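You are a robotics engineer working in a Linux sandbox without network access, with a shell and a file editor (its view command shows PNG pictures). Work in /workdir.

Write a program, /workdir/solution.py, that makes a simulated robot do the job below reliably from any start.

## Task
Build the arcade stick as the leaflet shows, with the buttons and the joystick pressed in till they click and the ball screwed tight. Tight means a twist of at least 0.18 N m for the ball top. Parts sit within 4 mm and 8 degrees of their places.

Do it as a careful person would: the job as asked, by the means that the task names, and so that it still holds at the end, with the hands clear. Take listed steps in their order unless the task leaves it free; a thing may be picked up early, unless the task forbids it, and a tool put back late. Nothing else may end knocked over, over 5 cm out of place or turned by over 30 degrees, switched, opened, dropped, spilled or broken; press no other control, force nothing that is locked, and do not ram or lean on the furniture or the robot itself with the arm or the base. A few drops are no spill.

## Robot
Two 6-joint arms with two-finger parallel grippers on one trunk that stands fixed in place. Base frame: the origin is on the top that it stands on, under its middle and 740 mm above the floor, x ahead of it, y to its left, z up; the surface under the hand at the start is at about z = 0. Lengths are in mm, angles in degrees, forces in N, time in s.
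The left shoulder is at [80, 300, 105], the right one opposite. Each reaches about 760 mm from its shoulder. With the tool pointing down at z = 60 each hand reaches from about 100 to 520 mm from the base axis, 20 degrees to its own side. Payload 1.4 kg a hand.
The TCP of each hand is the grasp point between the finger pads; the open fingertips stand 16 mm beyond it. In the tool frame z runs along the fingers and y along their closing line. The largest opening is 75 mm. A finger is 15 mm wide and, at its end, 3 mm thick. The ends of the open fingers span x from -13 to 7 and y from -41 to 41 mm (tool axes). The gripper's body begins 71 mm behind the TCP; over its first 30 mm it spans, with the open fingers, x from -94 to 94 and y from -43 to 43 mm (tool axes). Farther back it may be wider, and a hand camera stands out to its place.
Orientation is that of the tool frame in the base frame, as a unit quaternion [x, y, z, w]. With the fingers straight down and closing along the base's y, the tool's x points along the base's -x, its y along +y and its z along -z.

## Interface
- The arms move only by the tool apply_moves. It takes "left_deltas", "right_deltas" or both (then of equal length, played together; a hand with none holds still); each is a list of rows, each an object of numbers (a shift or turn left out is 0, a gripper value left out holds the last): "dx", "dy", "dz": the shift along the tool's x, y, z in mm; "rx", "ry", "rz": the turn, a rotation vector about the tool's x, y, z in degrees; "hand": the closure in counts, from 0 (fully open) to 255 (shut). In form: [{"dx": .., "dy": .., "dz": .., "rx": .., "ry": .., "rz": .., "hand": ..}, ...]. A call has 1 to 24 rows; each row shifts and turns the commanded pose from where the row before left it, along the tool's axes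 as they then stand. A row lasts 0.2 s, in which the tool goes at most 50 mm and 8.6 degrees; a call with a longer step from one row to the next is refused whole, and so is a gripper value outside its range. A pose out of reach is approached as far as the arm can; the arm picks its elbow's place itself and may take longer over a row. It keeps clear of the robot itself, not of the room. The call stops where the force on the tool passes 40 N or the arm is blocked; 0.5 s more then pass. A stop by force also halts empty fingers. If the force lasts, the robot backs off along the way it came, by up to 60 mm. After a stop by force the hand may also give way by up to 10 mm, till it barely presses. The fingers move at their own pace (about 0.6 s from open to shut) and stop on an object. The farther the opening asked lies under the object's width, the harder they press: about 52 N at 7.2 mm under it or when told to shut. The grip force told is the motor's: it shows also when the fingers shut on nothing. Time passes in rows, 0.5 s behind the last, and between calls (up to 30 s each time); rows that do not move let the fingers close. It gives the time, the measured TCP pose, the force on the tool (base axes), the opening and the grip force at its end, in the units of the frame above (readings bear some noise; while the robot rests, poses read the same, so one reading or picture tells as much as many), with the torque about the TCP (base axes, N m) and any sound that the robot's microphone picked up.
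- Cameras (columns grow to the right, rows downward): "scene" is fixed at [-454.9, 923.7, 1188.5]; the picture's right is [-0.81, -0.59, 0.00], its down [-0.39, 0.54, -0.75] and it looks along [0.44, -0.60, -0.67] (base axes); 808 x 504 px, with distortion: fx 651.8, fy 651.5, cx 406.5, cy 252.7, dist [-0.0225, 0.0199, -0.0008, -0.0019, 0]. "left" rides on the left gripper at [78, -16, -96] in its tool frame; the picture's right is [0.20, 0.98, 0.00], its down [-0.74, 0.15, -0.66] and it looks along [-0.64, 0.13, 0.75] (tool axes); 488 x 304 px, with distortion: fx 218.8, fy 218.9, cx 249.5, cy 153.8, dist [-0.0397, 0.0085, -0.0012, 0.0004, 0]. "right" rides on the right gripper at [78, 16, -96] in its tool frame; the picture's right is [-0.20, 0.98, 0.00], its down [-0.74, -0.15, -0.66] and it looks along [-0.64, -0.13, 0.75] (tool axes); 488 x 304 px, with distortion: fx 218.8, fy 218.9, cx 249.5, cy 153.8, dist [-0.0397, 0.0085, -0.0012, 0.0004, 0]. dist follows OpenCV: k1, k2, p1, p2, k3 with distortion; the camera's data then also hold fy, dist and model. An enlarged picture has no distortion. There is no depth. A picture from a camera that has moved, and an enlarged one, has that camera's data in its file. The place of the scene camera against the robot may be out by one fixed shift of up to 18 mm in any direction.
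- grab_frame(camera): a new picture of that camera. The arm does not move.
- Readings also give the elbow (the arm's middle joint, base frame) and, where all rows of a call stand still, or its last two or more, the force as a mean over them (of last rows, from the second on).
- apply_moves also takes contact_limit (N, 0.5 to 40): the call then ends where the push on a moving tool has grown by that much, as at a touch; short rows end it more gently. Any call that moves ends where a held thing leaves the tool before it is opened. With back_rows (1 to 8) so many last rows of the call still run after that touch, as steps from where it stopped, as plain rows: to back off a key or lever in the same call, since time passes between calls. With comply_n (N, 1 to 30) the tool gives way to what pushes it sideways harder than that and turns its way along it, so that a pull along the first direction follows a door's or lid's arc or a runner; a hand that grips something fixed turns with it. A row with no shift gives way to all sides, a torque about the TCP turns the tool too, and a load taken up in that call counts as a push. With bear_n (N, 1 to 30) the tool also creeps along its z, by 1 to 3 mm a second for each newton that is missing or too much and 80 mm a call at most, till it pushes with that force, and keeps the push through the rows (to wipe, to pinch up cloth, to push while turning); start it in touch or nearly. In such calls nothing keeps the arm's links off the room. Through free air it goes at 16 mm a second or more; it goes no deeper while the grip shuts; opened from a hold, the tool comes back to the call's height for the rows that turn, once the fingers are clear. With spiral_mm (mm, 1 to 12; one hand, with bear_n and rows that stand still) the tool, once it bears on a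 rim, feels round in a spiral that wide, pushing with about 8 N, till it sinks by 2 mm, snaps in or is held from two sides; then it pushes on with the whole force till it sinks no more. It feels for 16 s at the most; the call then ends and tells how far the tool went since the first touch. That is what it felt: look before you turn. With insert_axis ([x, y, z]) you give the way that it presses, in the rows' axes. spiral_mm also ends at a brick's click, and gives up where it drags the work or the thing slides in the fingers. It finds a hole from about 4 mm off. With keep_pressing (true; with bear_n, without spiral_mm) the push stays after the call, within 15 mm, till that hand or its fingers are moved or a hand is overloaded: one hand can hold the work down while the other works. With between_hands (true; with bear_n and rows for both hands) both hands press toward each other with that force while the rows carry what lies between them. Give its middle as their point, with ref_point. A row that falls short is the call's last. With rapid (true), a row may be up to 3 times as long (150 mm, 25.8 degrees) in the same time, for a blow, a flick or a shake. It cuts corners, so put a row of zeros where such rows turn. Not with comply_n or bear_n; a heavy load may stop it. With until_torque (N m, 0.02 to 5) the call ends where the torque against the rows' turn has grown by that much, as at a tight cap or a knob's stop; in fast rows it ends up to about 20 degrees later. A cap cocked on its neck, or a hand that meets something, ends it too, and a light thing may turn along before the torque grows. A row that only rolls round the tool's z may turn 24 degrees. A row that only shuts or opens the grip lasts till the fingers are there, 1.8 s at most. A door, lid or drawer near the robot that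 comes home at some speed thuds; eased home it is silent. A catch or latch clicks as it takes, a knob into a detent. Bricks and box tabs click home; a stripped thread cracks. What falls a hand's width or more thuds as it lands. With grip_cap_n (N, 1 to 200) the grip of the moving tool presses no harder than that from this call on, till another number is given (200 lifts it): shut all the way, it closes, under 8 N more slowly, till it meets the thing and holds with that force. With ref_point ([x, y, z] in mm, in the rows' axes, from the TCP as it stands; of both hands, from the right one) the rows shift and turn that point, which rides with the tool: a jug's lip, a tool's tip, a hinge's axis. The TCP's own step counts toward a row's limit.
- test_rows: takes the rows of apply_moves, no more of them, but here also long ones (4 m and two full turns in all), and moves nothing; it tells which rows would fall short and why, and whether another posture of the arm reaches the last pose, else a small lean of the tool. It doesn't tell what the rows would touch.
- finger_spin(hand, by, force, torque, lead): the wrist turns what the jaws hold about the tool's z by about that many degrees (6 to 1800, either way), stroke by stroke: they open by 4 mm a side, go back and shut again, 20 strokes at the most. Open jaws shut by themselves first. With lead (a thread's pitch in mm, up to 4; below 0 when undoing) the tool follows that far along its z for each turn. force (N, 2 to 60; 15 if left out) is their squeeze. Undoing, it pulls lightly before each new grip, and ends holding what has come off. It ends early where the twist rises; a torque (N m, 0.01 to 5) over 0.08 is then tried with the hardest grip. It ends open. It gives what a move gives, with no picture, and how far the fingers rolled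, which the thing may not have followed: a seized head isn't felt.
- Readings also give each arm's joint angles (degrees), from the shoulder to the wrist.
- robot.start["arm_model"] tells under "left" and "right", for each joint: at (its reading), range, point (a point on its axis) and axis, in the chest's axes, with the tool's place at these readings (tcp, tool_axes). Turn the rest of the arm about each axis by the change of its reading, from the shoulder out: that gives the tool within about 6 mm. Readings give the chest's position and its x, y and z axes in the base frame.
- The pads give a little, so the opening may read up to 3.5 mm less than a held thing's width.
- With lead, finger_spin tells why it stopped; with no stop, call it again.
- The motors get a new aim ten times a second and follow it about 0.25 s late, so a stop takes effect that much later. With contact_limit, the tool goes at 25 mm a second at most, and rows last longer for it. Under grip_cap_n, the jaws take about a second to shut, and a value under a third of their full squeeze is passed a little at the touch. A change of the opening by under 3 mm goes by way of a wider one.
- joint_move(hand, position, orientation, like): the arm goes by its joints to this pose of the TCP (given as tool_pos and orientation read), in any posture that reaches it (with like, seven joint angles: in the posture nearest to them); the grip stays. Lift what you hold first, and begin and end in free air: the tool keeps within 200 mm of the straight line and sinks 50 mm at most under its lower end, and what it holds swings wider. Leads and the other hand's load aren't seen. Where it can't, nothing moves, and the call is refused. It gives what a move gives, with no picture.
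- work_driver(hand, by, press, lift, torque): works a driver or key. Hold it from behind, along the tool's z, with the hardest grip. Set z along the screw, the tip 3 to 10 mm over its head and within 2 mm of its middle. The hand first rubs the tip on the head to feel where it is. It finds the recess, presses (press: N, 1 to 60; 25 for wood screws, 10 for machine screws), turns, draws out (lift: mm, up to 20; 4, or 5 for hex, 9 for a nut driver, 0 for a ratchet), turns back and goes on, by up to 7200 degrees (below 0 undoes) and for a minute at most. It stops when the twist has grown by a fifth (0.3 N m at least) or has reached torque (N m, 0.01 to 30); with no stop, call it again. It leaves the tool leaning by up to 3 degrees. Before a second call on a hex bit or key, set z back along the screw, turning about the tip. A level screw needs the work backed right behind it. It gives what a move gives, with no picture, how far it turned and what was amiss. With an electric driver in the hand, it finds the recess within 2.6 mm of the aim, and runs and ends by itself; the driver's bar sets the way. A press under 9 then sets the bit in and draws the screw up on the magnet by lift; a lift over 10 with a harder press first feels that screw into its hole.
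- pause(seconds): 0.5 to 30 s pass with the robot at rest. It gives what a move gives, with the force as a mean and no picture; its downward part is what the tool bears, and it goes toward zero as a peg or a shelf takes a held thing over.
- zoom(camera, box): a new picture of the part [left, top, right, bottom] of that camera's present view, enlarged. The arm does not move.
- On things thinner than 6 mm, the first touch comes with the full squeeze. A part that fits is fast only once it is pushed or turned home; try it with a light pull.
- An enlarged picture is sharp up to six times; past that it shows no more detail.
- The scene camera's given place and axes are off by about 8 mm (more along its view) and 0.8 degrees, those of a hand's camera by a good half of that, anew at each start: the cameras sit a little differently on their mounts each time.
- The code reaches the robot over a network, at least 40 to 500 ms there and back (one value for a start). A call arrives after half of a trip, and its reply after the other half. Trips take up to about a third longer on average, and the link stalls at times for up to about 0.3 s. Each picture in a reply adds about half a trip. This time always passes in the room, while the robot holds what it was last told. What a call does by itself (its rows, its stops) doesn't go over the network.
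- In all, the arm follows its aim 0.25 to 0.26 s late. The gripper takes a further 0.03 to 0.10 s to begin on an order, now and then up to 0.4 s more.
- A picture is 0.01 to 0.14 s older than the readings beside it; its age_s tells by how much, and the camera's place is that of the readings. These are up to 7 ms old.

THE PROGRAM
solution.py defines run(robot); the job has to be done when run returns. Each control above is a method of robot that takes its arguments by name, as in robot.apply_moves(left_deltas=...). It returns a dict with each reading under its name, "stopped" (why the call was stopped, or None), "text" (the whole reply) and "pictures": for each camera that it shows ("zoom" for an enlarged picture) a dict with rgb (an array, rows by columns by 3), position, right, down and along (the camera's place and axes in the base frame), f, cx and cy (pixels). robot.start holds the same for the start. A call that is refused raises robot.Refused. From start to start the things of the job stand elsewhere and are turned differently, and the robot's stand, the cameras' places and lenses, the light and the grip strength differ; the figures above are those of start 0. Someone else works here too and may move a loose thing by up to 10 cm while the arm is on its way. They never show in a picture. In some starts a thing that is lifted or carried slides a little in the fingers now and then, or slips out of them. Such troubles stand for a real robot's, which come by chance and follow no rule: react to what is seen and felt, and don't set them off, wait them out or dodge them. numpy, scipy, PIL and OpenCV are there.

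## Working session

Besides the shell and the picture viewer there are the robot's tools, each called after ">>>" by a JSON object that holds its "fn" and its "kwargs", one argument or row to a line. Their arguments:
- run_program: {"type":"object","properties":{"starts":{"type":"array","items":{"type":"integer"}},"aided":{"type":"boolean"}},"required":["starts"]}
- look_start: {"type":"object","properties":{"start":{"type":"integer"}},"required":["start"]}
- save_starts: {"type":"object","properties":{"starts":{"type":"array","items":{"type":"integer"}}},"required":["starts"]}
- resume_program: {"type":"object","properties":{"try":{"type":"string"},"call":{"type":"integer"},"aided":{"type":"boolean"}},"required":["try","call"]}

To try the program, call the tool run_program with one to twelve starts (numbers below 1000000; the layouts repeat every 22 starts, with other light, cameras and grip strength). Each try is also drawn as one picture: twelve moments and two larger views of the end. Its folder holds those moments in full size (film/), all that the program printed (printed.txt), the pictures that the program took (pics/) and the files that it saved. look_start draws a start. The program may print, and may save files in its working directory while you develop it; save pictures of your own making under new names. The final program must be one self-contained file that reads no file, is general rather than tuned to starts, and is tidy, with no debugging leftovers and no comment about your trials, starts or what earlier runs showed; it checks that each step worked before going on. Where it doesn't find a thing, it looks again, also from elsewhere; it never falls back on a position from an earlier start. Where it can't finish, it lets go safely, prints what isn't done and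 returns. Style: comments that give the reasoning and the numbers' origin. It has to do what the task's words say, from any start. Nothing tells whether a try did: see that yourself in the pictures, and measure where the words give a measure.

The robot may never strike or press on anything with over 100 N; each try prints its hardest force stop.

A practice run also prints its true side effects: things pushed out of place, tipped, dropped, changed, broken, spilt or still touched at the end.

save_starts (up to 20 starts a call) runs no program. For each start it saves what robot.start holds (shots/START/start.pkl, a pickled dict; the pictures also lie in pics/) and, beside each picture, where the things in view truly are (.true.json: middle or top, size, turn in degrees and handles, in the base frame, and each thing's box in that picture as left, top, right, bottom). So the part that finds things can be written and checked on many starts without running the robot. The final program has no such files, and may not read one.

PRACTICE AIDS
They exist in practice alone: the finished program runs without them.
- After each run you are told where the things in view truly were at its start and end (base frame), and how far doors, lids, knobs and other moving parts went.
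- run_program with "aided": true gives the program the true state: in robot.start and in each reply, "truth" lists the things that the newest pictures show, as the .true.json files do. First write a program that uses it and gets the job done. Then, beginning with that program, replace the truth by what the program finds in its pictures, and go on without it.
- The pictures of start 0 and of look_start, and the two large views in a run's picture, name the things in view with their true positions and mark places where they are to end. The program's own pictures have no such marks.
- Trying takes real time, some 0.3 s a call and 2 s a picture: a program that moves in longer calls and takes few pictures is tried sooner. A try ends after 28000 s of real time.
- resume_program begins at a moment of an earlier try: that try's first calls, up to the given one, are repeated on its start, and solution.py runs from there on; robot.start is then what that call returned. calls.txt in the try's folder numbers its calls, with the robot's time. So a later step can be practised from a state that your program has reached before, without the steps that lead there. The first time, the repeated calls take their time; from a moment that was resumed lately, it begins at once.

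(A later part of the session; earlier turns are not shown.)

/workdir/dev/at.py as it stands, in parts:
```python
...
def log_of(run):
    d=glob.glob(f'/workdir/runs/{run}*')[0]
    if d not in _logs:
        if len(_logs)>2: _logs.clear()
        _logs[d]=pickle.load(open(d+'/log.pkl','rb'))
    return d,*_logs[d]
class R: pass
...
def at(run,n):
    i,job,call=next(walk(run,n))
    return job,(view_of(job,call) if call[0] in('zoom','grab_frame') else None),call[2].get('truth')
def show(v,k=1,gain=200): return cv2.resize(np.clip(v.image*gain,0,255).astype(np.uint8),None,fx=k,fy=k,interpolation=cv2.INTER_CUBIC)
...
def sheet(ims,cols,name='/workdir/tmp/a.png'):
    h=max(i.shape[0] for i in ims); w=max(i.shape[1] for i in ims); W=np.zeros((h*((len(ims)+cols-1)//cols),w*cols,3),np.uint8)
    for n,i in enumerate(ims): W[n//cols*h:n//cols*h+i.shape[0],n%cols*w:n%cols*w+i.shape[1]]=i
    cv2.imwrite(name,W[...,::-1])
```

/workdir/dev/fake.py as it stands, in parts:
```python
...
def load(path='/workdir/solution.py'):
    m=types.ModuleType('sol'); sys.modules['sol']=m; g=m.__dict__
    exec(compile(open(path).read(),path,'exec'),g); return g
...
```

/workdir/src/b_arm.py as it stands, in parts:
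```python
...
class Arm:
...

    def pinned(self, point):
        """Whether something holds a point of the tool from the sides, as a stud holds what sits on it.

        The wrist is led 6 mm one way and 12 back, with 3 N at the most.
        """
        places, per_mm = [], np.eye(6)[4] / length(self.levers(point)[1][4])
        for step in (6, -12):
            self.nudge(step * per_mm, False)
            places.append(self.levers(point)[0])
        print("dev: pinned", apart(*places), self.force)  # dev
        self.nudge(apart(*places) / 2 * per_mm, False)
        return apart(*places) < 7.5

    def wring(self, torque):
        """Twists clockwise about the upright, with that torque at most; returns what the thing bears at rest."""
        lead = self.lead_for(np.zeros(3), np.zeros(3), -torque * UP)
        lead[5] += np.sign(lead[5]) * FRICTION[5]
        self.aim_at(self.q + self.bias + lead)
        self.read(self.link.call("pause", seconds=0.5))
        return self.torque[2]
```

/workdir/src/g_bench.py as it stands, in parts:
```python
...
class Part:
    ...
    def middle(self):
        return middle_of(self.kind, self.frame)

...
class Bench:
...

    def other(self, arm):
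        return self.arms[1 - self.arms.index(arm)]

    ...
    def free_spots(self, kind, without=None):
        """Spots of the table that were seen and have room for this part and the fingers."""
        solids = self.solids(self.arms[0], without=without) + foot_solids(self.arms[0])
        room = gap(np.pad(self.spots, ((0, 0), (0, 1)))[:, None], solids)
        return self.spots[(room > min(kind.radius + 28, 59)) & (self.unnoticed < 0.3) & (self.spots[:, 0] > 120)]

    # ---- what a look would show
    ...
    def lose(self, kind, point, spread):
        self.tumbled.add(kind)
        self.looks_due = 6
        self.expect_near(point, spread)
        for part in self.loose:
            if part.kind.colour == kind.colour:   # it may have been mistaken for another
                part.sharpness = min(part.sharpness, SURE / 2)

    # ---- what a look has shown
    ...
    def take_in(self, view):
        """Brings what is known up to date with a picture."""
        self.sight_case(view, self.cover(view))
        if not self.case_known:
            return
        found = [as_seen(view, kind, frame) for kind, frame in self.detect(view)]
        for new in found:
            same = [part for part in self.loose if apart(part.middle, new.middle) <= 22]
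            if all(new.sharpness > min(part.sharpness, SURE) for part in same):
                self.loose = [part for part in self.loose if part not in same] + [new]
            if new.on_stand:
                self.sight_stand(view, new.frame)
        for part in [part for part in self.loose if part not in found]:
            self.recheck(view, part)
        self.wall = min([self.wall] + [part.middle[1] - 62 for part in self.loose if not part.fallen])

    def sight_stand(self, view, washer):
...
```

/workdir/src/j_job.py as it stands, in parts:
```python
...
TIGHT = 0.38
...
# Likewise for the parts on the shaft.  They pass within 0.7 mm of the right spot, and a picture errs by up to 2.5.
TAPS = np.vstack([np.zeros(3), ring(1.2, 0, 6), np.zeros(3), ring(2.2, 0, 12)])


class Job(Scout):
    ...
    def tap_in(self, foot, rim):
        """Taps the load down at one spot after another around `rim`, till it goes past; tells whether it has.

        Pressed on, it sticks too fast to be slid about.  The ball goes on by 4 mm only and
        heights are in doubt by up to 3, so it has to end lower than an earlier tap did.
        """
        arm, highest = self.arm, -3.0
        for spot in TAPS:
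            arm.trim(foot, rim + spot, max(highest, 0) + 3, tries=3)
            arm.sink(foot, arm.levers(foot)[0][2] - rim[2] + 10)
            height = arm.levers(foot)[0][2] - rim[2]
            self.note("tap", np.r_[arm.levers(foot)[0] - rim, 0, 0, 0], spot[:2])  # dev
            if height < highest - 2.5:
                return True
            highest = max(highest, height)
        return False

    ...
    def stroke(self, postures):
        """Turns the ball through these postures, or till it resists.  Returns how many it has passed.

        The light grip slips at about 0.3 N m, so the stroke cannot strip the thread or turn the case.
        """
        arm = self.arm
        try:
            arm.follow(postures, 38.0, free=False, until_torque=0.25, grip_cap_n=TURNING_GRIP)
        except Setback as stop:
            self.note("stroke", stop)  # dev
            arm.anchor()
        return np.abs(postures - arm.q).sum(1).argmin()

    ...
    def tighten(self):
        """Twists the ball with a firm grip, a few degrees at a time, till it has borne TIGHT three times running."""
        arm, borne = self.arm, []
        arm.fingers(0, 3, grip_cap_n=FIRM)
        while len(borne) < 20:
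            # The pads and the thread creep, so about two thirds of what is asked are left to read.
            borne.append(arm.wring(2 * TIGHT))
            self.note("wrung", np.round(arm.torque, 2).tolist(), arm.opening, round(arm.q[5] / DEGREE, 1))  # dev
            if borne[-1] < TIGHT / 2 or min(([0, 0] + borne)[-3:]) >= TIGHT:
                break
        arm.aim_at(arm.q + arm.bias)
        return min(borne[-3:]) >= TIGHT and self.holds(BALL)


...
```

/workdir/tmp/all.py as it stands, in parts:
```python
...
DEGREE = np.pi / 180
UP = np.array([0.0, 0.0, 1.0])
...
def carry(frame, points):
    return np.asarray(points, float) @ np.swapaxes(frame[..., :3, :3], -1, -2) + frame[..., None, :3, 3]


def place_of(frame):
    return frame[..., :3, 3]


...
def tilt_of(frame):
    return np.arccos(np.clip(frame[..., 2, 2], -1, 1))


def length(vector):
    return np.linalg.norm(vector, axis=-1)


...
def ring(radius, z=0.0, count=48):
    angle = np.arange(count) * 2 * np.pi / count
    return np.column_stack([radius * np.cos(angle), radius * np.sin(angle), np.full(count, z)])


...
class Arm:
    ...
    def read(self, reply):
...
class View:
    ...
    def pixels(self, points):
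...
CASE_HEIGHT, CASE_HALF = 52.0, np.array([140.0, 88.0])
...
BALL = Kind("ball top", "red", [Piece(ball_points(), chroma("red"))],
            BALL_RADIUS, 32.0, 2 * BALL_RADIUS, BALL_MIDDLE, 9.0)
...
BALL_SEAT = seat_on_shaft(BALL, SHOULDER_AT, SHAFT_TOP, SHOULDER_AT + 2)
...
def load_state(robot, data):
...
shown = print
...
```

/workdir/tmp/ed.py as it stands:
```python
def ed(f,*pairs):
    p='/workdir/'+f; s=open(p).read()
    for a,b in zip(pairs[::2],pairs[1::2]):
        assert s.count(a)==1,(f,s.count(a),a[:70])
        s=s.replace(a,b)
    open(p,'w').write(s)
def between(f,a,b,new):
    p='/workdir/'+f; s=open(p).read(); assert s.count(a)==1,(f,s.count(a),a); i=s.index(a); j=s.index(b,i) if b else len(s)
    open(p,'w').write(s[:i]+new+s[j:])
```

```bash
cd /workdir; cat > tmp/v4.py <<'E'
exec(open('/workdir/dev/at.py').read())
d,start,calls=log_of('028_start89')
r=R(); job,_=load_state(r,open(sorted(glob.glob(d+'/ck_*in.bin'))[-1],'rb').read()); arm=job.arm
mid=carry(job.bench.case,[BALL_SEAT.place])[0]+14.5*UP
for i,(n,k,rep) in enumerate(calls,323):
    if i<783 or isinstance(rep,str) or 'left_tool_pos' not in rep: continue
    arm.read(rep)
    rows=k.get('left_deltas',[])
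    shown(i,n,len(rows),{a:b for a,b in k.items() if a in('until_torque','grip_cap_n')},rep['time_s'],'q',np.degrees(arm.q).round(1),'off',(carry(arm.tool,[[0,0,7]])[0]-mid).round(1),'F',arm.force,'T',arm.torque,arm.opening,rep['stopped'] and 'STOP',rep.get('heard') or '')
E
python3 tmp/v4.py
```

```text
783 apply_moves 9 {'until_torque': 0.25, 'grip_cap_n': 15} 1099.2 q [  48.8   13.5   92.8   73.9   86.6 -110.1] off [-0.7  0.3  1.5] F [-0.2 -1.7  0.8] T [-0.15 -0.08  0.09] 32.4 None 
784 apply_moves 24 {} 1104.8 q [37.2 24.9 77.8 78.1 87.5 38.5] off [-0.   1.8  1.1] F [ 3.1 -1.4  1.7] T [0.01 0.06 0.01] 59.6 None 
785 apply_moves 11 {} 1107.6 q [ 35.4  13.3  93.2  74.1  87.5 110.5] off [ 0.1 -0.1  2. ] F [ 2.9 -2.3  1.3] T [ 0.05  0.02 -0.01] 59.6 None 
786 joint_move 0 {} 1108.4 q [ 35.4  13.3  93.2  74.2  87.5 110.7] off [ 0.2 -0.1  2. ] F [ 2.3 -1.8  0.7] T [ 0.01  0.03 -0.01] 59.6 None 
787 apply_moves 4 {'grip_cap_n': 15} 1111.7 q [ 35.6  13.1  93.5  74.3  87.5 111. ] off [-1.2  0.6  1.7] F [ 2.17 -1.08  0.79] T [0.04 0.12 0.01] 32.8 None 
788 apply_moves 24 {'until_torque': 0.25, 'grip_cap_n': 15} 1117.1 q [ 47.8  23.1  80.1  76.9  87.1 -53.4] off [ 0.  -0.7  1.2] F [ 2.2 -1.9  0.1] T [-0.08 -0.15  0.04] 32.8 None 
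789 apply_moves 9 {'until_torque': 0.25, 'grip_cap_n': 15} 1119.5 q [  48.7   13.6   92.8   73.8   86.8 -110.1] off [0.3 0.9 0.8] F [ 0.2 -1.3  0.7] T [-0.16 -0.07  0.03] 32.8 None 
790 apply_moves 24 {} 1125.2 q [37.3 25.  77.6 78.2 87.5 38.7] off [-0.2  1.   1.3] F [ 2.4 -2.3  1.1] T [-0.04  0.   -0.02] 59.8 None 
791 apply_moves 11 {} 1128.0 q [ 35.4  13.3  93.2  74.2  87.5 110.8] off [ 0.2 -0.3  2. ] F [ 2.2 -1.2  1. ] T [ 0.01  0.02 -0.01] 59.8 None 
792 joint_move 0 {} 1128.8 q [ 35.4  13.3  93.2  74.2  87.5 111. ] off [ 0.4 -0.3  2. ] F [ 2.7 -0.6  0.8] T [0.   0.02 0.  ] 59.8 None 
793 apply_moves 4 {'grip_cap_n': 15} 1132.0 q [ 35.6  13.1  93.3  74.5  87.5 111. ] off [-1.   0.4  2.5] F [ 2.11 -1.12  0.82] T [ 0.02  0.07 -0.01] 33.2 None 
794 apply_moves 3 {'grip_cap_n': 200} 1133.3 q [ 35.6  13.1  93.4  74.4  87.5 111.1] off [-1.   0.4  2.5] F [ 1.83 -0.52  1.14] T [-0.02  0.01 -0.02] 32.8 None 
795 joint_move 0 {} 1134.1 q [ 35.6  13.1  93.3  74.2  87.5 109.1] off [-1.7  0.3  2.5] F [ 2.9  0.7 -0.9] T [0.25 0.86 0.07] 32.8 None 
796 pause 0 {} 1135.2 q [ 35.6  13.1  93.3  74.   87.6 107.9] off [-1.7  0.3  2.5] F [ 3.28 -0.34  0.07] T [0.25 0.63 0.06] 32.8 None 
797 joint_move 0 {} 1136.1 q [ 35.5  13.1  93.3  74.   87.6 107.9] off [-1.4  0.3  2.5] F [ 0.9 -0.8 -0.4] T [0.16 0.35 0.02] 32.8 None 
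798 apply_moves 24 {'until_torque': 0.25, 'grip_cap_n': 15} 1142.0 q [ 47.7  24.1  77.9  76.   85.3 -47.2] off [  0.5 -13.    2.9] F [ 1.7 -4.1  1.1] T [ 0.03 -0.05  0.03] 26.4 None 
799 apply_moves 10 {'until_torque': 0.25, 'grip_cap_n': 15} 1143.7 q [ 50.2  18.7  85.1  73.9  83.2 -73.1] off [-11.2 -17.5   2.7] F [-1.5  2.4 -0.9] T [-0.02  0.05  0.01] 10.0 STOP 
800 joint_move 0 {} 1144.5 q [ 50.3  18.7  85.   74.   82.9 -72. ] off [-12.5 -18.1   3.2] F [ 0.6 -0.3  0.7] T [-0.02 -0.03  0.02] 0.0 None 
801 apply_moves 24 {} 1150.3 q [34.9 17.6 87.7 75.7 87.5 83.2] off [-1.2  0.8  2.1] F [ 1.8 -1.9  1.4] T [0.   0.02 0.  ] 59.6 None 
802 apply_moves 5 {} 1152.0 q [ 35.4  13.3  93.1  74.2  87.5 110.7] off [1.5 1.3 2. ] F [ 2.5 -1.1  0.5] T [ 0.03  0.03 -0.02] 59.6 None 
803 joint_move 0 {} 1152.8 q [ 35.4  13.3  93.2  74.2  87.5 111. ] off [1.6 1.2 2.1] F [ 3.4 -1.2  0.3] T [ 0.01  0.04 -0.03] 59.6 None 
804 joint_move 0 {} 1153.6 q [ 35.3  13.4  93.1  74.2  87.1 111. ] off [1.2 0.5 2.1] F [ 0.8 -0.3  0.4] T [0.04 0.   0.  ] 59.6 None 
805 pause 0 {} 1154.7 q [ 35.3  13.4  93.1  74.2  86.8 110.9] off [ 0.8 -0.2  2.3] F [ 0.74 -0.29  0.11] T [ 0.07  0.03 -0.02] 59.6 None 
806 joint_move 0 {} 1155.6 q [ 35.2  13.4  93.1  74.3  86.9 110.9] off [0.9 0.1 2.3] F [ 0.3 -0.4 -0.1] T [-0.01 -0.02  0.  ] 59.6 None 
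807 pause 0 {} 1156.7 q [ 35.3  13.4  93.1  74.3  86.9 110.9] off [0.8 0.1 2.3] F [ 0.97 -0.19  0.3 ] T [-0.03 -0.04  0.01] 59.6 None 
808 apply_moves 4 {'grip_cap_n': 15} 1159.9 q [ 35.3  13.3  93.1  74.7  86.8 110.9] off [-0.2  0.6  2.4] F [ 0.48 -0.41 -0.13] T [ 0.    0.03 -0.05] 33.4 None 
809 apply_moves 3 {'grip_cap_n': 200} 1161.1 q [ 35.2  13.3  93.1  74.7  86.8 110.9] off [-0.2  0.7  2.4] F [ 0.01 -0.23  0.05] T [-0.01 -0.03  0.  ] 32.8 None 
810 joint_move 0 {} 1162.0 q [ 35.4  13.4  93.1  74.6  86.8 110.3] off [-0.7  0.3  2.4] F [ 2.3 -1.1 -0.5] T [0.05 0.3  0.42] 32.8 None 
811 pause 0 {} 1163.1 q [ 35.4  13.4  93.1  74.5  86.9 109.8] off [-0.9  0.3  2.4] F [ 1.92 -0.54  0.11] T [0.09 0.49 0.38] 32.8 None 
812 joint_move 0 {} 1163.9 q [ 35.4  13.4  93.1  74.4  86.8 109.3] off [-1.1  0.2  2.4] F [ 1.6 -0.7 -0.6] T [0.14 0.61 0.49] 32.8 None 
813 pause 0 {} 1165.0 q [ 35.4  13.3  93.1  74.3  86.9 108.7] off [-1.3  0.2  2.4] F [ 2.15 -0.35 -0.12] T [0.18 0.53 0.42] 32.8 None 
814 joint_move 0 {} 1165.9 q [ 35.4  13.3  93.1  74.2  87.  108.3] off [-1.3  0.3  2.4] F [ 2.3  0.2 -0.4] T [0.13 0.59 0.45] 32.8 None 
815 pause 0 {} 1167.0 q [ 35.4  13.4  93.1  74.2  87.  107.8] off [-1.4  0.3  2.4] F [ 2.65 -0.39  0.03] T [0.16 0.59 0.4 ] 32.8 None 
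816 joint_move 0 {} 1167.8 q [ 35.3  13.4  93.1  74.2  87.  107.8] off [-1.1  0.2  2.4] F [ 2.8 -0.6  0. ] T [0.14 0.46 0.02] 32.8 None 
817 apply_moves 9 {} 1170.7 q [ 35.   13.5  84.3  82.9  87.  108.1] off [-1.3  0.9 40.1] F [-2.2  2.5 -1.1] T [ 0.   -0.01  0.04] 42.8 None 
820 apply_moves 8 {} 1173.5 q [ 34.8  10.2  83.9  82.9  86.6 107.7] off [-2.1  1.8 61.2] F [ 1.4 -2.2  1.2] T [ 0.02  0.03 -0.01] 52.8 None 
821 apply_moves 15 {} 1177.2 q [-21.7 -27.2 113.   76.5  88.5   0.9] off [-93.6 302.   68.9] F [1.  0.5 0.9] T [0.02 0.04 0.02] 52.8 None 
822 apply_moves 0 {} 1178.3 q [-21.7 -27.4 113.2  76.4  88.5   0.6] off [-94.  302.2  68.9] F [ 1.7 -0.1  1.9] T [-0.04  0.06  0.01] 52.8 None 
```

```bash
cd /workdir; for r in 019 020 021; do echo == $r; grep -v "^   \[" runs/${r}_start1/printed.txt | cut -c1-170 | tail -60 | grep -v "true" | tail -36; done
```

```text
== 019
1035.2 [508] turned [ 2.21  0.73  0.16  0.    0.   23.64] T [-0.02  0.02  0.06] lag [-0.19 -1.27  1.17 -0.65  0.36 -0.9 ] open 4.8 F [ 2.2 -1.2  1.1]
1048.2 [513] start [   0.14   -0.91   -0.24    0.      0.   -102.11] T [-0.03  0.01  0.01] lag [ 0.05 -0.04  0.02 -0.04  0.55  0.02] open 62.2 F [-0.24  0.15 -0.09]
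1064.3 [516] turned [ 1.93  0.74  0.03  0.    0.   23.61] T [-0.02  0.05  0.04] lag [-0.23 -1.14  0.97 -0.49  0.33 -0.92] open 4.8 F [ 1.2 -2.6  1.4]
1077.3 [521] start [   0.5     0.1    -0.      0.      0.   -101.89] T [-0.03  0.02 -0.01] lag [ 0.02 -0.03  0.03 -0.05  0.55  0.  ] open 62.2 F [-0.08  0.12 -0.28]
1093.9 [524] turned [ 2.34  1.1   0.16  0.    0.   24.  ] T [-0.02  0.    0.05] lag [-0.1  -1.05  0.9  -0.35  0.46 -1.19] open 4.8 F [ 1.9 -2.2  0.5]
1107.2 [529] start [   0.29   -0.51    0.45    0.      0.   -101.88] T [-0.02  0.01 -0.01] lag [ 0.12 -0.   -0.01 -0.02  0.55  0.01] open 62.4 F [-0.28 -0.09 -0.5 ]
1123.6 [532] turned [ 1.96  0.56  0.63  0.    0.   23.55] T [-0.02  0.    0.02] lag [-0.23 -1.11  1.08 -0.58  0.36 -0.86] open 4.8 F [ 1.6 -1.6  2.2]
1136.5 [537] start [   0.29   -0.26   -0.41    0.      0.   -102.09] T [-0.03 -0.02  0.03] lag [ 0.14  0.01 -0.03  0.55  0.55  0.08] open 62.4 F [ 0.22 -0.2  -0.47]
1152.6 [540] turned [ 2.1   0.86 -0.14  0.    0.   23.66] T [-0.05  0.01  0.04] lag [-0.05 -1.16  1.01 -0.52 -0.42 -0.78] open 4.8 F [ 2.6 -2.2  0.8]
1168.5 [547] start [   0.52    0.11   -0.32    0.      0.   -102.26] T [ 0.03 -0.04 -0.02] lag [ 0.12 -0.02  0.04 -0.04 -0.55  0.05] open 62.3 F [-0.34  0.04  0.07]
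1182.9 [550] turned [ 2.3   0.94  0.38  0.    0.   23.51] T [-0.01 -0.02  0.  ] lag [-0.2  -1.    0.85 -0.36  0.25 -0.8 ] open 4.8 F [ 0.9 -1.8  0.8]
1205.3 [561] firm [   0.2     0.92    0.53    0.      0.   -107.16] T [ 0.01 -0.01  0.02] lag [ 0.03 -0.    0.04  0.39 -0.1   0.01] open 4.4 F [-0.04 -0.11 -0.2 ]
1207.8 [563] twist 0.1 [   0.33    0.9     0.6     0.      0.   -107.35] T [0.   0.01 0.13] lag [ 0.13  0.02 -0.01  0.08  0.02 -0.91] open 4.4 F [ 0.07 -0.7  -0.05]
1210.4 [565] twist 0.2 [   0.07    0.88    0.53    0.      0.   -108.22] T [0.   0.05 0.07] lag [ 0.04 -0.01  0.    0.11 -0.11 -0.86] open 4.4 F [ 0.62 -0.81  0.27]
1213.0 [567] twist 0.2 [   0.04    0.98    0.58    0.      0.   -109.03] T [0.   0.07 0.13] lag [ 0.24  0.01 -0.01  0.14 -0.02 -0.85] open 4.6 F [ 0.51 -0.7   0.28]
1215.5 [569] twist 0.3 [  -0.17    0.75    0.5     0.      0.   -110.13] T [0.02 0.16 0.12] lag [ 0.06  0.   -0.02  0.18 -0.11 -1.23] open 4.3 F [ 0.84 -0.48  0.2 ]
1218.1 [571] twist 0.3 [  -0.31    0.75    0.58    0.      0.   -111.08] T [0.01 0.15 0.17] lag [ 0.26 -0.01  0.02  0.1  -0.02 -1.3 ] open 4.3 F [ 0.94 -0.47 -0.06]
1220.6 [573] twist 0.3 [  -0.31    0.51    0.37    0.      0.   -111.93] T [0.04 0.19 0.13] lag [ 0.1  -0.03 -0.02  0.17 -0.11 -1.47] open 4.3 F [ 0.96 -0.53 -0.02]
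1223.2 [575] twist 0.4 [  -0.39    0.32    0.41    0.      0.   -113.11] T [0.   0.17 0.12] lag [ 0.3   0.03 -0.05  0.22 -0.04 -1.66] open 4.3 F [ 1.43 -0.37  0.5 ]
1226.4 [578] twist 0.4 [  -0.62    0.29    0.45    0.      0.   -114.64] T [0.   0.19 0.12] lag [ 0.3  -0.05  0.06  0.15 -0.07 -1.31] open 4.4 F [ 1.13  0.05 -0.02]
1229.5 [581] twist 0.4 [  -0.59    0.34    0.44    0.      0.   -116.14] T [0.01 0.24 0.1 ] lag [ 0.28  0.01 -0.01  0.24 -0.16 -1.35] open 4.4 F [ 1.1  -0.39 -0.04]
1232.7 [584] twist 0.5 [  -0.76    0.33    0.38    0.      0.   -118.23] T [0.01 0.18 0.16] lag [ 0.38 -0.02 -0.    0.3  -0.11 -1.31] open 4.6 F [ 0.46 -0.07  0.32]
1235.2 [586] twist 0.5 [  -0.78    0.28    0.44    0.      0.   -120.61] T [0.03 0.2  0.12] lag [ 0.35 -0.04  0.05  0.34 -0.17 -1.03] open 4.6 F [ 0.93  0.19 -0.1 ]
1237.8 [588] twist 0.5 [  -0.74    0.17    0.52    0.      0.   -122.94] T [0.06 0.2  0.06] lag [ 0.35  0.04 -0.03  0.43 -0.15 -1.09] open 4.6 F [0.88 0.09 0.05]
1240.4 [590] twist 0.6 [  -0.87    0.12    0.51    0.      0.   -125.84] T [0.05 0.25 0.09] lag [ 0.43 -0.02  0.    0.45 -0.14 -1.08] open 4.6 F [ 1.47  0.07 -0.01]
1242.9 [592] twist 0.6 [  -0.94    0.12    0.51    0.      0.   -128.7 ] T [0.06 0.25 0.05] lag [ 0.41 -0.   -0.    0.46 -0.19 -1.13] open 4.6 F [ 1.32 -0.15  0.04]
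1245.5 [594] twist 0.7 [  -0.9     0.25    0.44    0.      0.   -132.16] T [0.07 0.26 0.09] lag [ 0.44 -0.02  0.01  0.55 -0.31 -1.1 ] open 4.6 F [ 0.97 -0.47  0.04]
1248.0 [596] twist 0.7 [  -0.7     0.43    0.49    0.      0.   -135.25] T [0.08 0.26 0.04] lag [ 0.48 -0.01  0.02  0.48 -0.32 -1.45] open 4.7 F [ 1.39  0.01 -0.02]
1250.5 [598] twist 0.8 [  -0.7     0.76    0.59    0.      0.   -139.02] T [0.15 0.29 0.15] lag [ 0.55  0.04 -0.02  0.58 -0.29 -1.34] open 4.7 F [ 1.67 -0.65  0.02]
1253.7 [601] twist 0.8 [  -0.39    0.97    0.6     0.      0.   -142.48] T [0.16 0.22 0.14] lag [ 0.51 -0.    0.01  0.56 -0.37 -1.65] open 4.6 F [ 1.33 -0.72  0.  ]
1256.9 [604] twist 1.0 [  -0.29    1.19    0.55    0.      0.   -147.28] T [0.21 0.23 0.14] lag [ 0.61 -0.05  0.05  0.68 -0.49 -1.52] open 4.7 F [ 1.77 -0.03  0.2 ]
1259.4 [606] twist 1.0 [   0.03    1.13    0.45    0.      0.   -152.17] T [0.15 0.21 0.1 ] lag [ 0.57 -0.02  0.01  0.79 -0.54 -1.44] open 4.8 F [ 1.15 -0.76 -0.35]
1262.0 [608] twist 1.2 [   0.16    1.16    0.45    0.      0.   -158.71] T [0.23 0.23 0.06] lag [ 0.58 -0.03  0.07  0.88 -0.76 -1.03] open 4.8 F [ 1.06 -0.39  0.03]
1265.1 [611] twist 1.2 [   0.45    1.15    0.56    0.      0.   -164.91] T [0.19 0.2  0.11] lag [ 0.55  0.01  0.06  0.81 -0.88 -1.38] open 4.9 F [ 1.13 -0.33 -0.25]
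1268.3 [614] twist 1.5 [   0.63    0.98    0.56    0.      0.   -172.92] T [0.25 0.18 0.18] lag [ 0.66 -0.01  0.04  0.97 -1.   -1.37] open 4.9 F [ 0.74 -0.56  0.14]
1270.9 [616] twist 1.5 [  0.92   0.82   0.63   0.     0.   178.68] T [0.28 0.11 0.11] lag [ 0.49  0.01  0.08  0.85 -1.32 -1.1 ] open 4.9 F [ 1.57 -0.89  0.39]
== 020
1001.3 [534] wrung 1.55 [0.4 0.4 0. ] 32.3
1003.8 [536] wrung 1.55 [0.3 0.4 0.1] 32.3
1006.4 [538] wrung 1.33 [0.5 0.5 0.1] 32.3
1025.6 [545] stroke [ 0.7  1.  -1.5  0.   0.   0. ] 235 1695 [-0.2 -0.1  0.1] 33.4 F [ 0.8 -1.6 -0.1]
1052.8 [553] stroke [ 1.1  1.2 -1.3  0.   0.   0. ] 235 1930 [-0.1  0.   0.1] 33.5 F [ 2.3 -1.8 -0.2]
1057.4 [557] wrung 1.79 [-0.5 -0.1  0. ] 33.0
1060.0 [559] wrung 1.56 [-0.5 -0.2  0. ] 33.0
1062.5 [561] wrung 1.5 [-0.5 -0.1  0.1] 33.0
1065.1 [563] wrung 0.39 [-0.4 -0.1  0. ] 33.0
1067.6 [565] wrung 0.06 [-0.3 -0.1  0.1] 33.0
more 0.5 0.14 [-0.26, -0.07, 0.02] 33.0
more 0.5 0.04 [-0.23, -0.1, 0.0] 33.0
more 0.6 -0.0 [-0.23, -0.1, 0.05] 33.0
more 0.6 0.0 [-0.16, -0.05, 0.04] 33.0
more 0.7 0.21 [-0.26, -0.09, 0.12] 33.0
more 0.7 0.0 [-0.26, -0.12, 0.08] 33.0
more 0.8 0.0 [-0.24, -0.04, 0.06] 33.0
more 0.8 -0.01 [-0.23, -0.05, 0.06] 33.0
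more 1.0 0.0 [-0.23, -0.03, 0.06] 33.0
more 1.0 0.0 [-0.25, -0.04, 0.04] 33.0
more 1.2 0.07 [-0.31, -0.02, 0.02] 33.0
more 1.2 -0.0 [-0.35, -0.05, 0.03] 33.0
more 1.5 -0.03 [-0.37, -0.01, 0.05] 33.0
more 1.5 0.06 [-0.35, -0.07, 0.01] 33.0
1118.7 [611] case [ 0.2  0.3  0.7  0.3 -0.1  0.1] F [ 1.3 -1.4  1.4]
1118.7 [611] seated 0.87 n 59 [-0.2 -0.4 -0.8  0.1 -0.   0.1]
== 021
0 135 lag [ 0.3 -1.   1.  -0.7 -0.4 -0.7] T [0.07, -0.07, 0.05]
0 150 lag [ 0.3 -1.2  1.3 -0.9  0.6 -0.9] T [0.01, -0.12, 0.06]
0 165 lag [ 0.3 -1.2  1.3 -0.9  0.6 -0.8] T [-0.02, -0.12, 0.08]
0 180 lag [ 0.3 -1.1  1.2 -0.9  0.6 -0.7] T [-0.08, -0.13, 0.06]
0 195 lag [ 0.3 -1.2  1.3 -1.   0.6 -0.8] T [-0.11, -0.08, 0.08]
0 210 lag [-0.2 -1.   1.  -0.8  0.5 -0.6] T [-0.06, -0.03, 0.06]
1 0 lag [-0.2  1.  -0.9  0.5 -0.3 -0.5] T [0.03, -0.06, 0.04]
1 15 lag [ 0.3  0.7 -0.6  0.2 -0.9 -0.3] T [-0.01, -0.08, 0.07]
1 30 lag [ 0.4  0.9 -0.9  0.5 -0.6 -0.6] T [-0.08, -0.02, 0.09]
1 45 lag [ 0.5  0.9 -0.8  0.4 -0.3 -1. ] T [0.07, -0.01, 0.11]
1 60 lag [ 0.5  0.8 -0.7  0.5  0.3 -1.4] T [0.06, 0.05, 0.17]
1 75 lag [ 0.4  0.9 -0.8  0.6 -0.5 -1. ] T [-0.01, -0.02, 0.12]
1 90 lag [ 0.6  0.8 -0.7  0.7 -0.3 -2.1] T [0.07, -0.06, 0.25]
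1 105 lag [ 0.6  0.8 -0.6  0.7  0.6 -2.7] T [-0.08, 0.0, 0.35]
wring 0.2 gave 0.28 lag [ 0.1  0.  -0.   0.1  0.  -1.4] q6 -1.5 [0.04, -0.02, 0.19] 32.4
wring 0.2 gave 0.18 lag [ 0.1  0.  -0.  -0.  -0.  -1.5] q6 -1.7 [0.07, -0.05, 0.17] 32.4
wring 0.3 gave 0.33 lag [ 0.2 -0.   0.  -0.   0.  -1.9] q6 -2.0 [0.16, -0.2, 0.21] 32.4
wring 0.3 gave 0.33 lag [ 0.1 -0.   0.  -0.  -0.  -2. ] q6 -2.3 [0.18, -0.19, 0.19] 32.4
wring 0.3 gave 0.38 lag [ 0.2 -0.   0.  -0.   0.  -1.9] q6 -2.7 [0.15, -0.23, 0.27] 32.4
wring 0.4 gave 0.58 lag [ 0.1  0.  -0.  -0.  -0.  -2.4] q6 -3.1 [0.14, -0.18, 0.24] 32.4
wring 0.4 gave 0.56 lag [ 0.3  0.  -0.  -0.   0.1 -2.3] q6 -3.7 [0.19, -0.23, 0.23] 32.4
wring 0.4 gave 0.6 lag [ 0.2 -0.  -0.  -0.1 -0.1 -2.4] q6 -4.2 [0.16, -0.2, 0.28] 32.4
wring 0.5 gave 0.68 lag [ 0.3 -0.  -0.  -0.   0.1 -2.8] q6 -4.8 [0.19, -0.31, 0.32] 32.4
wring 0.5 gave 0.8 lag [ 0.2 -0.   0.  -0.  -0.  -2.7] q6 -5.5 [0.18, -0.21, 0.34] 32.4
wring 0.5 gave 0.79 lag [ 0.3 -0.   0.1 -0.1 -0.  -2.7] q6 -6.2 [0.13, -0.24, 0.33] 32.4
wring 0.6 gave 0.94 lag [ 0.3 -0.   0.  -0.1 -0.  -3.2] q6 -7.0 [0.14, -0.21, 0.39] 32.4
wring 0.6 gave 0.95 lag [ 0.4  0.  -0.  -0.   0.1 -3.1] q6 -7.9 [0.07, -0.19, 0.38] 32.4
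wring 0.6 gave 1.02 lag [ 0.3 -0.   0.  -0.1 -0.  -3.1] q6 -8.8 [0.07, -0.24, 0.4] 32.4
wring 0.8 gave 1.43 lag [ 0.4  0.  -0.  -0.   0.  -3.9] q6 -10.1 [0.11, -0.22, 0.52] 32.4
wring 0.8 gave 1.38 lag [ 0.4 -0.  -0.  -0.1  0.  -3.9] q6 -11.3 [0.15, -0.18, 0.53] 32.4
wring 0.8 gave 1.38 lag [ 0.4  0.  -0.1 -0.  -0.  -3.9] q6 -12.5 [0.15, -0.24, 0.55] 32.4
wring 1.0 gave 2.12 lag [ 0.5 -0.  -0.  -0.2 -0.  -4.4] q6 -14.4 [0.15, -0.36, 0.6] 32.4
wring 1.0 gave 2.01 lag [ 0.5 -0.  -0.  -0.2 -0.  -4.5] q6 -16.2 [0.17, -0.45, 0.66] 32.4
wring 1.0 gave 1.79 lag [ 0.5  0.  -0.  -0.2 -0.1 -4.7] q6 -17.7 [0.1, -0.38, 0.67] 32.4
wring 1.3 gave 3.53 lag [ 0.6 -0.  -0.  -0.3 -0.  -4.8] q6 -20.9 [0.1, -0.43, 0.69] 32.4
wring 1.3 gave 3.16 lag [ 0.6  0.  -0.  -0.2 -0.1 -5.2] q6 -23.7 [0.03, -0.53, 0.78] 32.4
```

```bash
cd /workdir; cat > tmp/e.py <<'E'
exec(open('/workdir/tmp/ed.py').read())
ed('src/j_job.py', '''TAPS = np.vstack([np.zeros(3), ring(1.2, 0, 6), np.zeros(3), ring(2.2, 0, 12)])
''', '''TAPS = np.vstack([np.zeros(3), ring(1.2, 0, 6), ring(2.2, 0, 12)])
''', '''        Pressed on, it sticks too fast to be slid about.  The ball goes on by 4 mm only and
        heights are in doubt by up to 3, so it has to end lower than an earlier tap did.
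        """
        arm, highest = self.arm, -3.0
        for spot in TAPS:
''', '''        Pressed on, it sticks too fast to be slid about.  Heights are in doubt by up to 3 mm and
        the ball goes on by 4 only, so a first tap beside its hole feels where the stud's top is.
        """
        arm, highest, spots = self.arm, -3.0, TAPS
        if self.load.kind is BALL:
            highest, spots = -np.inf, np.vstack([(3.5, 0, 0), TAPS])
        for spot in spots:
''', 'until_torque=0.25', 'until_torque=0.15',
'''            borne.append(arm.wring(2 * TIGHT))
''', '''            borne.append(arm.wring(TIGHT * min(2 + 0.2 * len(borne), 2.8)))
''', 'so about two thirds of what is asked are left to read', 'so little more than half of what is asked is left to read')
between('src/b_arm.py', '    def pinned(', '    def wring(', '')
ed('src/g_bench.py', '''        return self.spots[(room > min(kind.radius + 28, 59)) & (self.unnoticed < 0.3) & (self.spots[:, 0] > 120)]
''', '''        own = (self.spots[:, 0] > 120) & (self.spots[:, 1] < max(self.border, self.case[1, 3] + CASE_HALF[0]))
        return self.spots[(room > min(kind.radius + 28, 59)) & (self.unnoticed < 0.3) & own]
''', '''
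    def other(self, arm):''', '''        self.border = -np.inf   # left of this job's parts, the things of other jobs may stand

    def other(self, arm):''', '''        self.wall = min([self.wall] + [part.middle[1] - 62 for part in self.loose if not part.fallen])
''', '''        for part in self.loose:
            if not part.fallen and part.kind not in self.tumbled:
                self.wall, self.border = min(self.wall, part.middle[1] - 62), max(self.border, part.middle[1])
''')
E
python3 tmp/e.py; grep -n "def wring" -B4 src/b_arm.py; sed -n '/blue button/,$p' runs/026_start94/notes.txt | cut -c1-170 | head -70
```

```text
345-        self.anchor()
346-        goal = self.q + self.bias + self.lead_for(point, -force * UP) + np.eye(6)[1] * FRICTION
347-        self.send(list(np.linspace(self.aim, goal, rows + 1)[1:]) + [goal])
348-
349:    def wring(self, torque):
 309.1 [164] --- blue button right 3.4 True [ 463.3 -463.2   15. ] pitch 0 tilt 0
 313.3 [167] seen [ 0.2  1.  -1. ] [-0.3 -0.4 -1. ] 2.3 1.0
 324.0 [173] gripped [ 0.2  0.5 -0.2  0.2  0.3  0.2] 32.0 F [-1.4  0.6  1.7]
 329.1 [175] held 0.97 n 34 [ 1.7 -0.7  0.6 -0.7 -2.3  0. ]
 329.1 [175] case [-0.9  0.  -0.2  0.1 -0.3 -0. ] F [ 0.7 -0.4  1. ]
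 331.4 [177] held 1.00 n 60 [-0.3  0.3  0.5  1.   1.6 -0. ]
 331.4 [177] case [-1.4  0.8  0.7  0.3 -0.3  0.1] F [-0.2 -0.4  1.1]
 331.4 [177] seen [-1.3  0.5 26.5  1.5 -1.1 -0.5] F [-0.2 -0.4  1.1]
 334.1 [179] trimmed [-0.3 -0.8 26.4  1.1 -1.5 -0.5] F [-0.1 -0.3 -0.1]
 336.5 [181] sunk [ 0.3  1.6 11.1  4.4 -2.9 -0.5] F [-0.2 -0.3  4.1]
 339.1 [183] case [-2.3  1.3  0.5  0.2 -0.1  0. ] F [ 0.5  0.  -0.9]
 339.1 [183] seated 1.00 n 75 [ 0.4 -0.2 -0.5  0.2  0.4 -0. ]
   [185] apply_moves: heard: snap
 343.9 [185] pressed [ 0.6 -1.1  1.7  0.   0.   0. ] 8 F [-1.7  1.   7.9]
 346.8 [187] --- green button right 4.8 True [ 324.7 -598.9   15. ] pitch 10 tilt 0
 350.2 [190] seen [-1.3  0.2 -1.9] [ 0.6  0.2 -1.9] 2.3 0.95
 358.6 [194] gripped [ 0.5 -0.3  1.1 -0.1  0.7  0.3] 32.0 F [-0.6  0.8  1.4]
 363.3 [196] held 1.00 n 33 [-0.6 -0.5  1.1 -0.2  0.7  0.1]
 363.3 [196] case [-1.9  1.2  0.4  0.3  0.2  0.1] F [-0.4 -0.5  0.8]
 365.6 [198] held 0.97 n 60 [-0.2  0.1  0.2  0.6  0.9  0. ]
 365.6 [198] case [-1.9  0.7  0.4  0.4  0.   0.1] F [3.4 0.  0.6]
 365.6 [198] seen [ 1.2 -0.5 25.8 -1.1  0.7 -0. ] F [3.4 0.  0.6]
 370.6 [202] trimmed [ 0.4  1.3 25.7 -0.7  1.  -0. ] F [-0.3 -0.1 -0.1]
 372.9 [204] sunk [-0.4 -1.3 11.2 -4.5  2.4 -0.1] F [-0.3 -0.8  3. ]
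 375.6 [206] case [-1.9  0.9  0.2  0.1 -0.1  0.1] F [-1.3 -0.1 -1.7]
 375.6 [206] seated 1.00 n 76 [ 0.3 -0.4 -0.5  0.9  0.2  0. ]
   [208] apply_moves: heard: snap
 380.5 [208] pressed [-0.5 -0.3  2.3  0.   0.   0. ] 8 F [-0.7 -0.3  7.9]
 383.3 [210] --- blue button right 34.6 True [ 168.2 -302.    15. ] pitch 10 tilt 0
 387.3 [213] seen [-2.   2.1 -2.1] [ 0.4 -0.4 -2.1] 2.3 0.94
The blue button: the hand has met something on its way down.
 391.2 [214] SETBACK
 394.9 [215] --- blue button right 21.8 True [ 165.7 -299.5   15. ] pitch 10 tilt 0
 399.9 [218] seen [-0.2 -0.4 -2.7] [ 0.4 -0.7 -2.7] 2.3 0.95
The blue button: the hand has met something on its way down.
 403.8 [219] SETBACK
 406.6 [220] --- blue button right 29.8 True [ 165.1 -299.1   15. ] pitch 10 tilt 0
 411.8 [223] seen [ 0.4 -0.4 -2.2] [ 0.5 -0.5 -2.2] 2.3 0.93
The blue button: the hand has met something on its way down.
 415.7 [224] SETBACK
 419.2 [225] --- blue button right 35.5 True [ 165.  -299.1   15. ] pitch 10 tilt 0
 424.4 [228] seen [ 0.5 -0.5 -2.6] [ 0.4 -0.7 -2.6] 2.3 0.94
The blue button: the hand has met something on its way down.
 428.3 [229] SETBACK
 431.1 [230] --- blue button right 43.4 True [ 165.1 -299.    15. ] pitch 10 tilt 0
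 434.9 [233] seen [ 0.6 -0.7 -2.3] [ 0.5 -0.5 -2.3] 2.3 0.95
The blue button: the hand has met something on its way down.
 438.9 [234] SETBACK
 441.7 [235] --- blue button right 49.1 True [ 165.2 -299.2   15. ] pitch 10 tilt 0
 446.7 [238] seen [ 0.2 -0.8 -2.6] [ 0.4 -0.7 -2.6] 2.3 0.93
The blue button: the hand has met something on its way down.
 450.6 [239] SETBACK
 453.5 [240] --- blue button right 57.1 True [ 165.  -299.2   15. ] pitch 10 tilt 0
   [241] apply_moves: right hand out of reach, approached as far as the arm can: row 2 (row 2: the arm would meet the robot's body; short by 4.0 mm and 2.0 degrees)
The blue button: the right arm has fallen short.
 456.3 [241] SETBACK
 460.1 [243] --- blue button right 62.8 True [ 165.  -299.2   15. ] pitch 10 tilt 0
 464.8 [246] seen [ 0.3  0.3 -2. ] [ 0.3 -0.5 -2. ] 2.3 0.93
The blue button: the hand has met something on its way down.
 468.7 [247] SETBACK
Giving up: the blue button could not be fitted.
Not done: blue button, red button, yellow button, joystick, dust washer, shaft sleeve, ball top
cpu 48
```

```bash
cd /workdir; grep -n "SETBACK" runs/026_start78/notes.txt | head -3; n=$(grep -n "SETBACK" runs/026_start78/notes.txt | head -1 | cut -d: -f1); sed -n "$((n-22)),$((n+50))p" runs/026_start78/notes.txt | cut -c1-170
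```

```text
114: 394.6 [230] SETBACK
191: 778.1 [382] SETBACK
196: 786.2 [386] SETBACK
 350.1 [201] held 0.75 n 46 [-0.1 -0.4  2.2  4.1  4.6  0.1]
 350.1 [201] case [ 0.   0.4  0.1 -0.2  0.4 -0.2] F [1.8 3.4 0.3]
 350.1 [201] seen [ 0.6  0.8 28.6  0.2 -5.7  0.4] F [1.8 3.4 0.3]
 356.3 [207] trimmed [ 0.9 -0.5 25.1  0.2 -5.6  0.4] F [-0.4 -0.9  0.3]
 358.4 [209] sunk [ 0.7  0.6 12.6  2.  -5.2  0.3] F [-1.9 -2.1  1.4]
 360.6 [211] case [-0.6  0.5  0.  -0.3  0.4 -0. ] F [-0.7  0.1 -1.6]
 360.6 [211] seated 0.69 n 54 [ 0.9 -0.5 13.9  2.   3.5 -0.1]
   [213] apply_moves: heard: snap
 365.1 [213] pressed [-1.2 -2.4  2.1  0.   0.   0. ] 8 F [-0.1  0.6  8.6]
 367.7 [215] --- blue button right 3.1 True [ 372.6 -279.4   15. ] pitch 0 tilt 0
 373.3 [218] seen [ 1.  -0.5 -1.2] [ 0.5 -0.1 -1.2] 2.3 0.98
 378.6 [220] gripped [ 0.1  1.2 -1.9  0.   0.4  0. ] 32.0 F [ 0.6 -0.1  3.3]
 384.2 [222] held 0.68 n 21 [  0.7  -1.7   1.3 -13.4  -7.    0.1]
 384.2 [222] case [ 0.3  0.   0.6 -0.1 -0.1 -0.1] F [1.1 2.9 0.5]
 387.7 [224] held 0.76 n 47 [-0.7  2.1  1.2 11.8  6.1 -0. ]
 387.7 [224] case [ 0.1 -0.1  0.3 -0.   0.2 -0.2] F [1.7 2.7 1.1]
 387.7 [224] seen [  2.5  -0.6  26.5  -0.5 -12.4   0.4] F [1.7 2.7 1.1]
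 390.1 [226] trimmed [  0.3  -0.5  25.8  -0.6 -11.8   0.4] F [-0.1  0.2  0.1]
 392.2 [228] sunk [  1.9  -0.3  13.1   1.1 -11.2   0.3] F [-0.9 -0.7  1.5]
 394.6 [230] case [ 0.9 -0.   0.6 -0.2  0.  -0.3] F [-0.5  0.6 -1. ]
 394.6 [230] seated 0.39 n 29 [ 1.  -0.4 11.3  0.5  1.6 -0. ]
The blue button: it is not in its seat.
 394.6 [230] SETBACK
 397.2 [231] search right 9.25 6
 400.7 [235] --- blue button left 3.6 True [216.7  20.1  67. ] pitch 0 tilt 0
dev: gone blue button [216.7  20.1  67. ] 0.29545454545454547
 413.1 [239] not as known
 413.1 [239] search left 7.19 6
 418.6 [242] search left 4.92 6
 424.2 [244] search right 4.13 6
 432.5 [247] search right 4.49 6
 437.0 [249] search right 3.82 6
 441.2 [251] search right 3.48 6
 446.9 [253] search right 2.32 6
 452.8 [255] search right 2.11 6
 458.7 [257] search right 22.98 6
 463.0 [259] search right 17.93 6
 468.6 [261] search right 12.53 6
 472.8 [263] search right 10.25 6
 478.4 [265] search right 7.81 6
 483.4 [267] --- blue button left 13.6 False [214.3  25.5  68.1] pitch 42 tilt 85
dev: gone blue button [214.3  25.5  68.1] 0.3673469387755102
 491.6 [271] not as known
 491.6 [271] search left 8.28 6
 497.0 [273] search left 5.9 6
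 502.7 [275] search left 5.49 6
 508.2 [277] search left 3.72 6
 514.1 [279] search left 2.92 6
 518.7 [281] search right 2.58 6
 526.4 [284] search right 2.42 6
 530.4 [286] search right 2.22 6
 536.4 [288] search right 1.96 6
 543.0 [290] search right 1.33 6
 547.4 [292] search right 1.19 6
 552.8 [294] search right 1.0 6
 560.0 [296] search right 0.88 6
 565.4 [298] search right 0.79 6
dev: gone blue button [220.1  24.4  67. ] 0.5714285714285714
 570.5 [301] search right 22.56 6
 575.5 [303] search right 19.79 6
 581.7 [305] search right 12.54 6
 586.5 [307] search right 9.65 6
dev: gone blue button [210.3  19.1  68.1] 0.3411764705882353
 590.8 [310] search right 8.03 6
 596.5 [312] search right 6.53 6
 602.0 [314] search right 6.1 6
 606.7 [316] search right 5.34 6
 611.3 [318] --- blue button left 13.7 False [213.9  26.   68.1] pitch 42 tilt 85
dev: gone blue button [213.9  26.   68.1] 0.3829787234042553
 619.9 [322] not as known
 619.9 [322] search left 5.65 6
 624.4 [324] search left 4.14 6
 630.2 [326] search left 2.9 6
```

```bash
cd /workdir; sed -n 84,93p runs/026_start78/notes.txt | cut -c1-150; cat > tmp/v1.py <<'E'
exec(open('/workdir/dev/at.py').read())
ims=[]
for n in (199,201,211,222,224,230):
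    job,v,tr=at('026_start78',n)
    p=place_of(v.tool)
    t=sorted([x for x in (tr or []) if 'button' in x['name']],key=lambda x:length(np.array(x['centre'])-p))[0]
    shown(n,t['name'],t['centre'],t.get('tilt'), p, round(180-tilt_of(v.tool)/DEGREE,1))
    k=3 if v.size[1]==304 else 2; im=show(v,k); c=((v.pixels(np.array([t['centre']],float))[0]+.5)*k).astype(int)
    ims.append(np.pad(im,((200,200),(240,240),(0,0)))[c[1]:c[1]+400,c[0]:c[0]+480])
sheet(ims,3)
E
python3 tmp/v1.py
```

```text
 323.3 [187] seated 0.99 n 70 [ 0.4  0.4  0.3 -3.3 -0.6  0. ]
   [189] apply_moves: heard: snap
 328.1 [189] pressed [ 0.6 -0.7  1.7  0.   0.   0. ] 8 F [-0.7 -1.7  5.9]
 330.6 [191] --- green button right 5.2 True [ 166.3 -173.4   15. ] pitch 0 tilt 0
 335.0 [194] seen [ 0.6  0.4 -2. ] [ 0.9 -0.2 -2. ] 2.3 0.95
 340.4 [196] gripped [-0.7  0.7 -0.7 -0.1  0.1 -0.3] 32.0 F [ 1.2 -0.1  2.8]
 347.0 [199] held 0.59 n 17 [ 1.8 -1.5 -0.6 -8.9 -8.6 -0.1]
 347.0 [199] case [-0.2  0.4  0.5 -0.1  0.1 -0.1] F [1.2 2.4 0.6]
 350.1 [201] held 0.75 n 46 [-0.1 -0.4  2.2  4.1  4.6  0.1]
 350.1 [201] case [ 0.   0.4  0.1 -0.2  0.4 -0.2] F [1.8 3.4 0.3]
199 green arcade button [255.0, 27.0, 92.0] 0 [261.85  23.99 105.92] 0.5
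201 green arcade button [254.0, 27.0, 74.0] 12 [261.97  22.86  86.64] 11.9
211 green arcade button [254.0, 28.0, 58.0] 11 [261.71  22.66  91.2 ] 11.5
222 blue arcade button [206.0, 28.0, 91.0] 1 [213.49  25.44 103.4 ] 0.3
224 blue arcade button [210.0, 27.0, 72.0] 14 [218.57  22.58  83.5 ] 13.9
230 blue arcade button [210.0, 27.0, 60.0] 12 [217.07  20.98  88.51] 12.6
```

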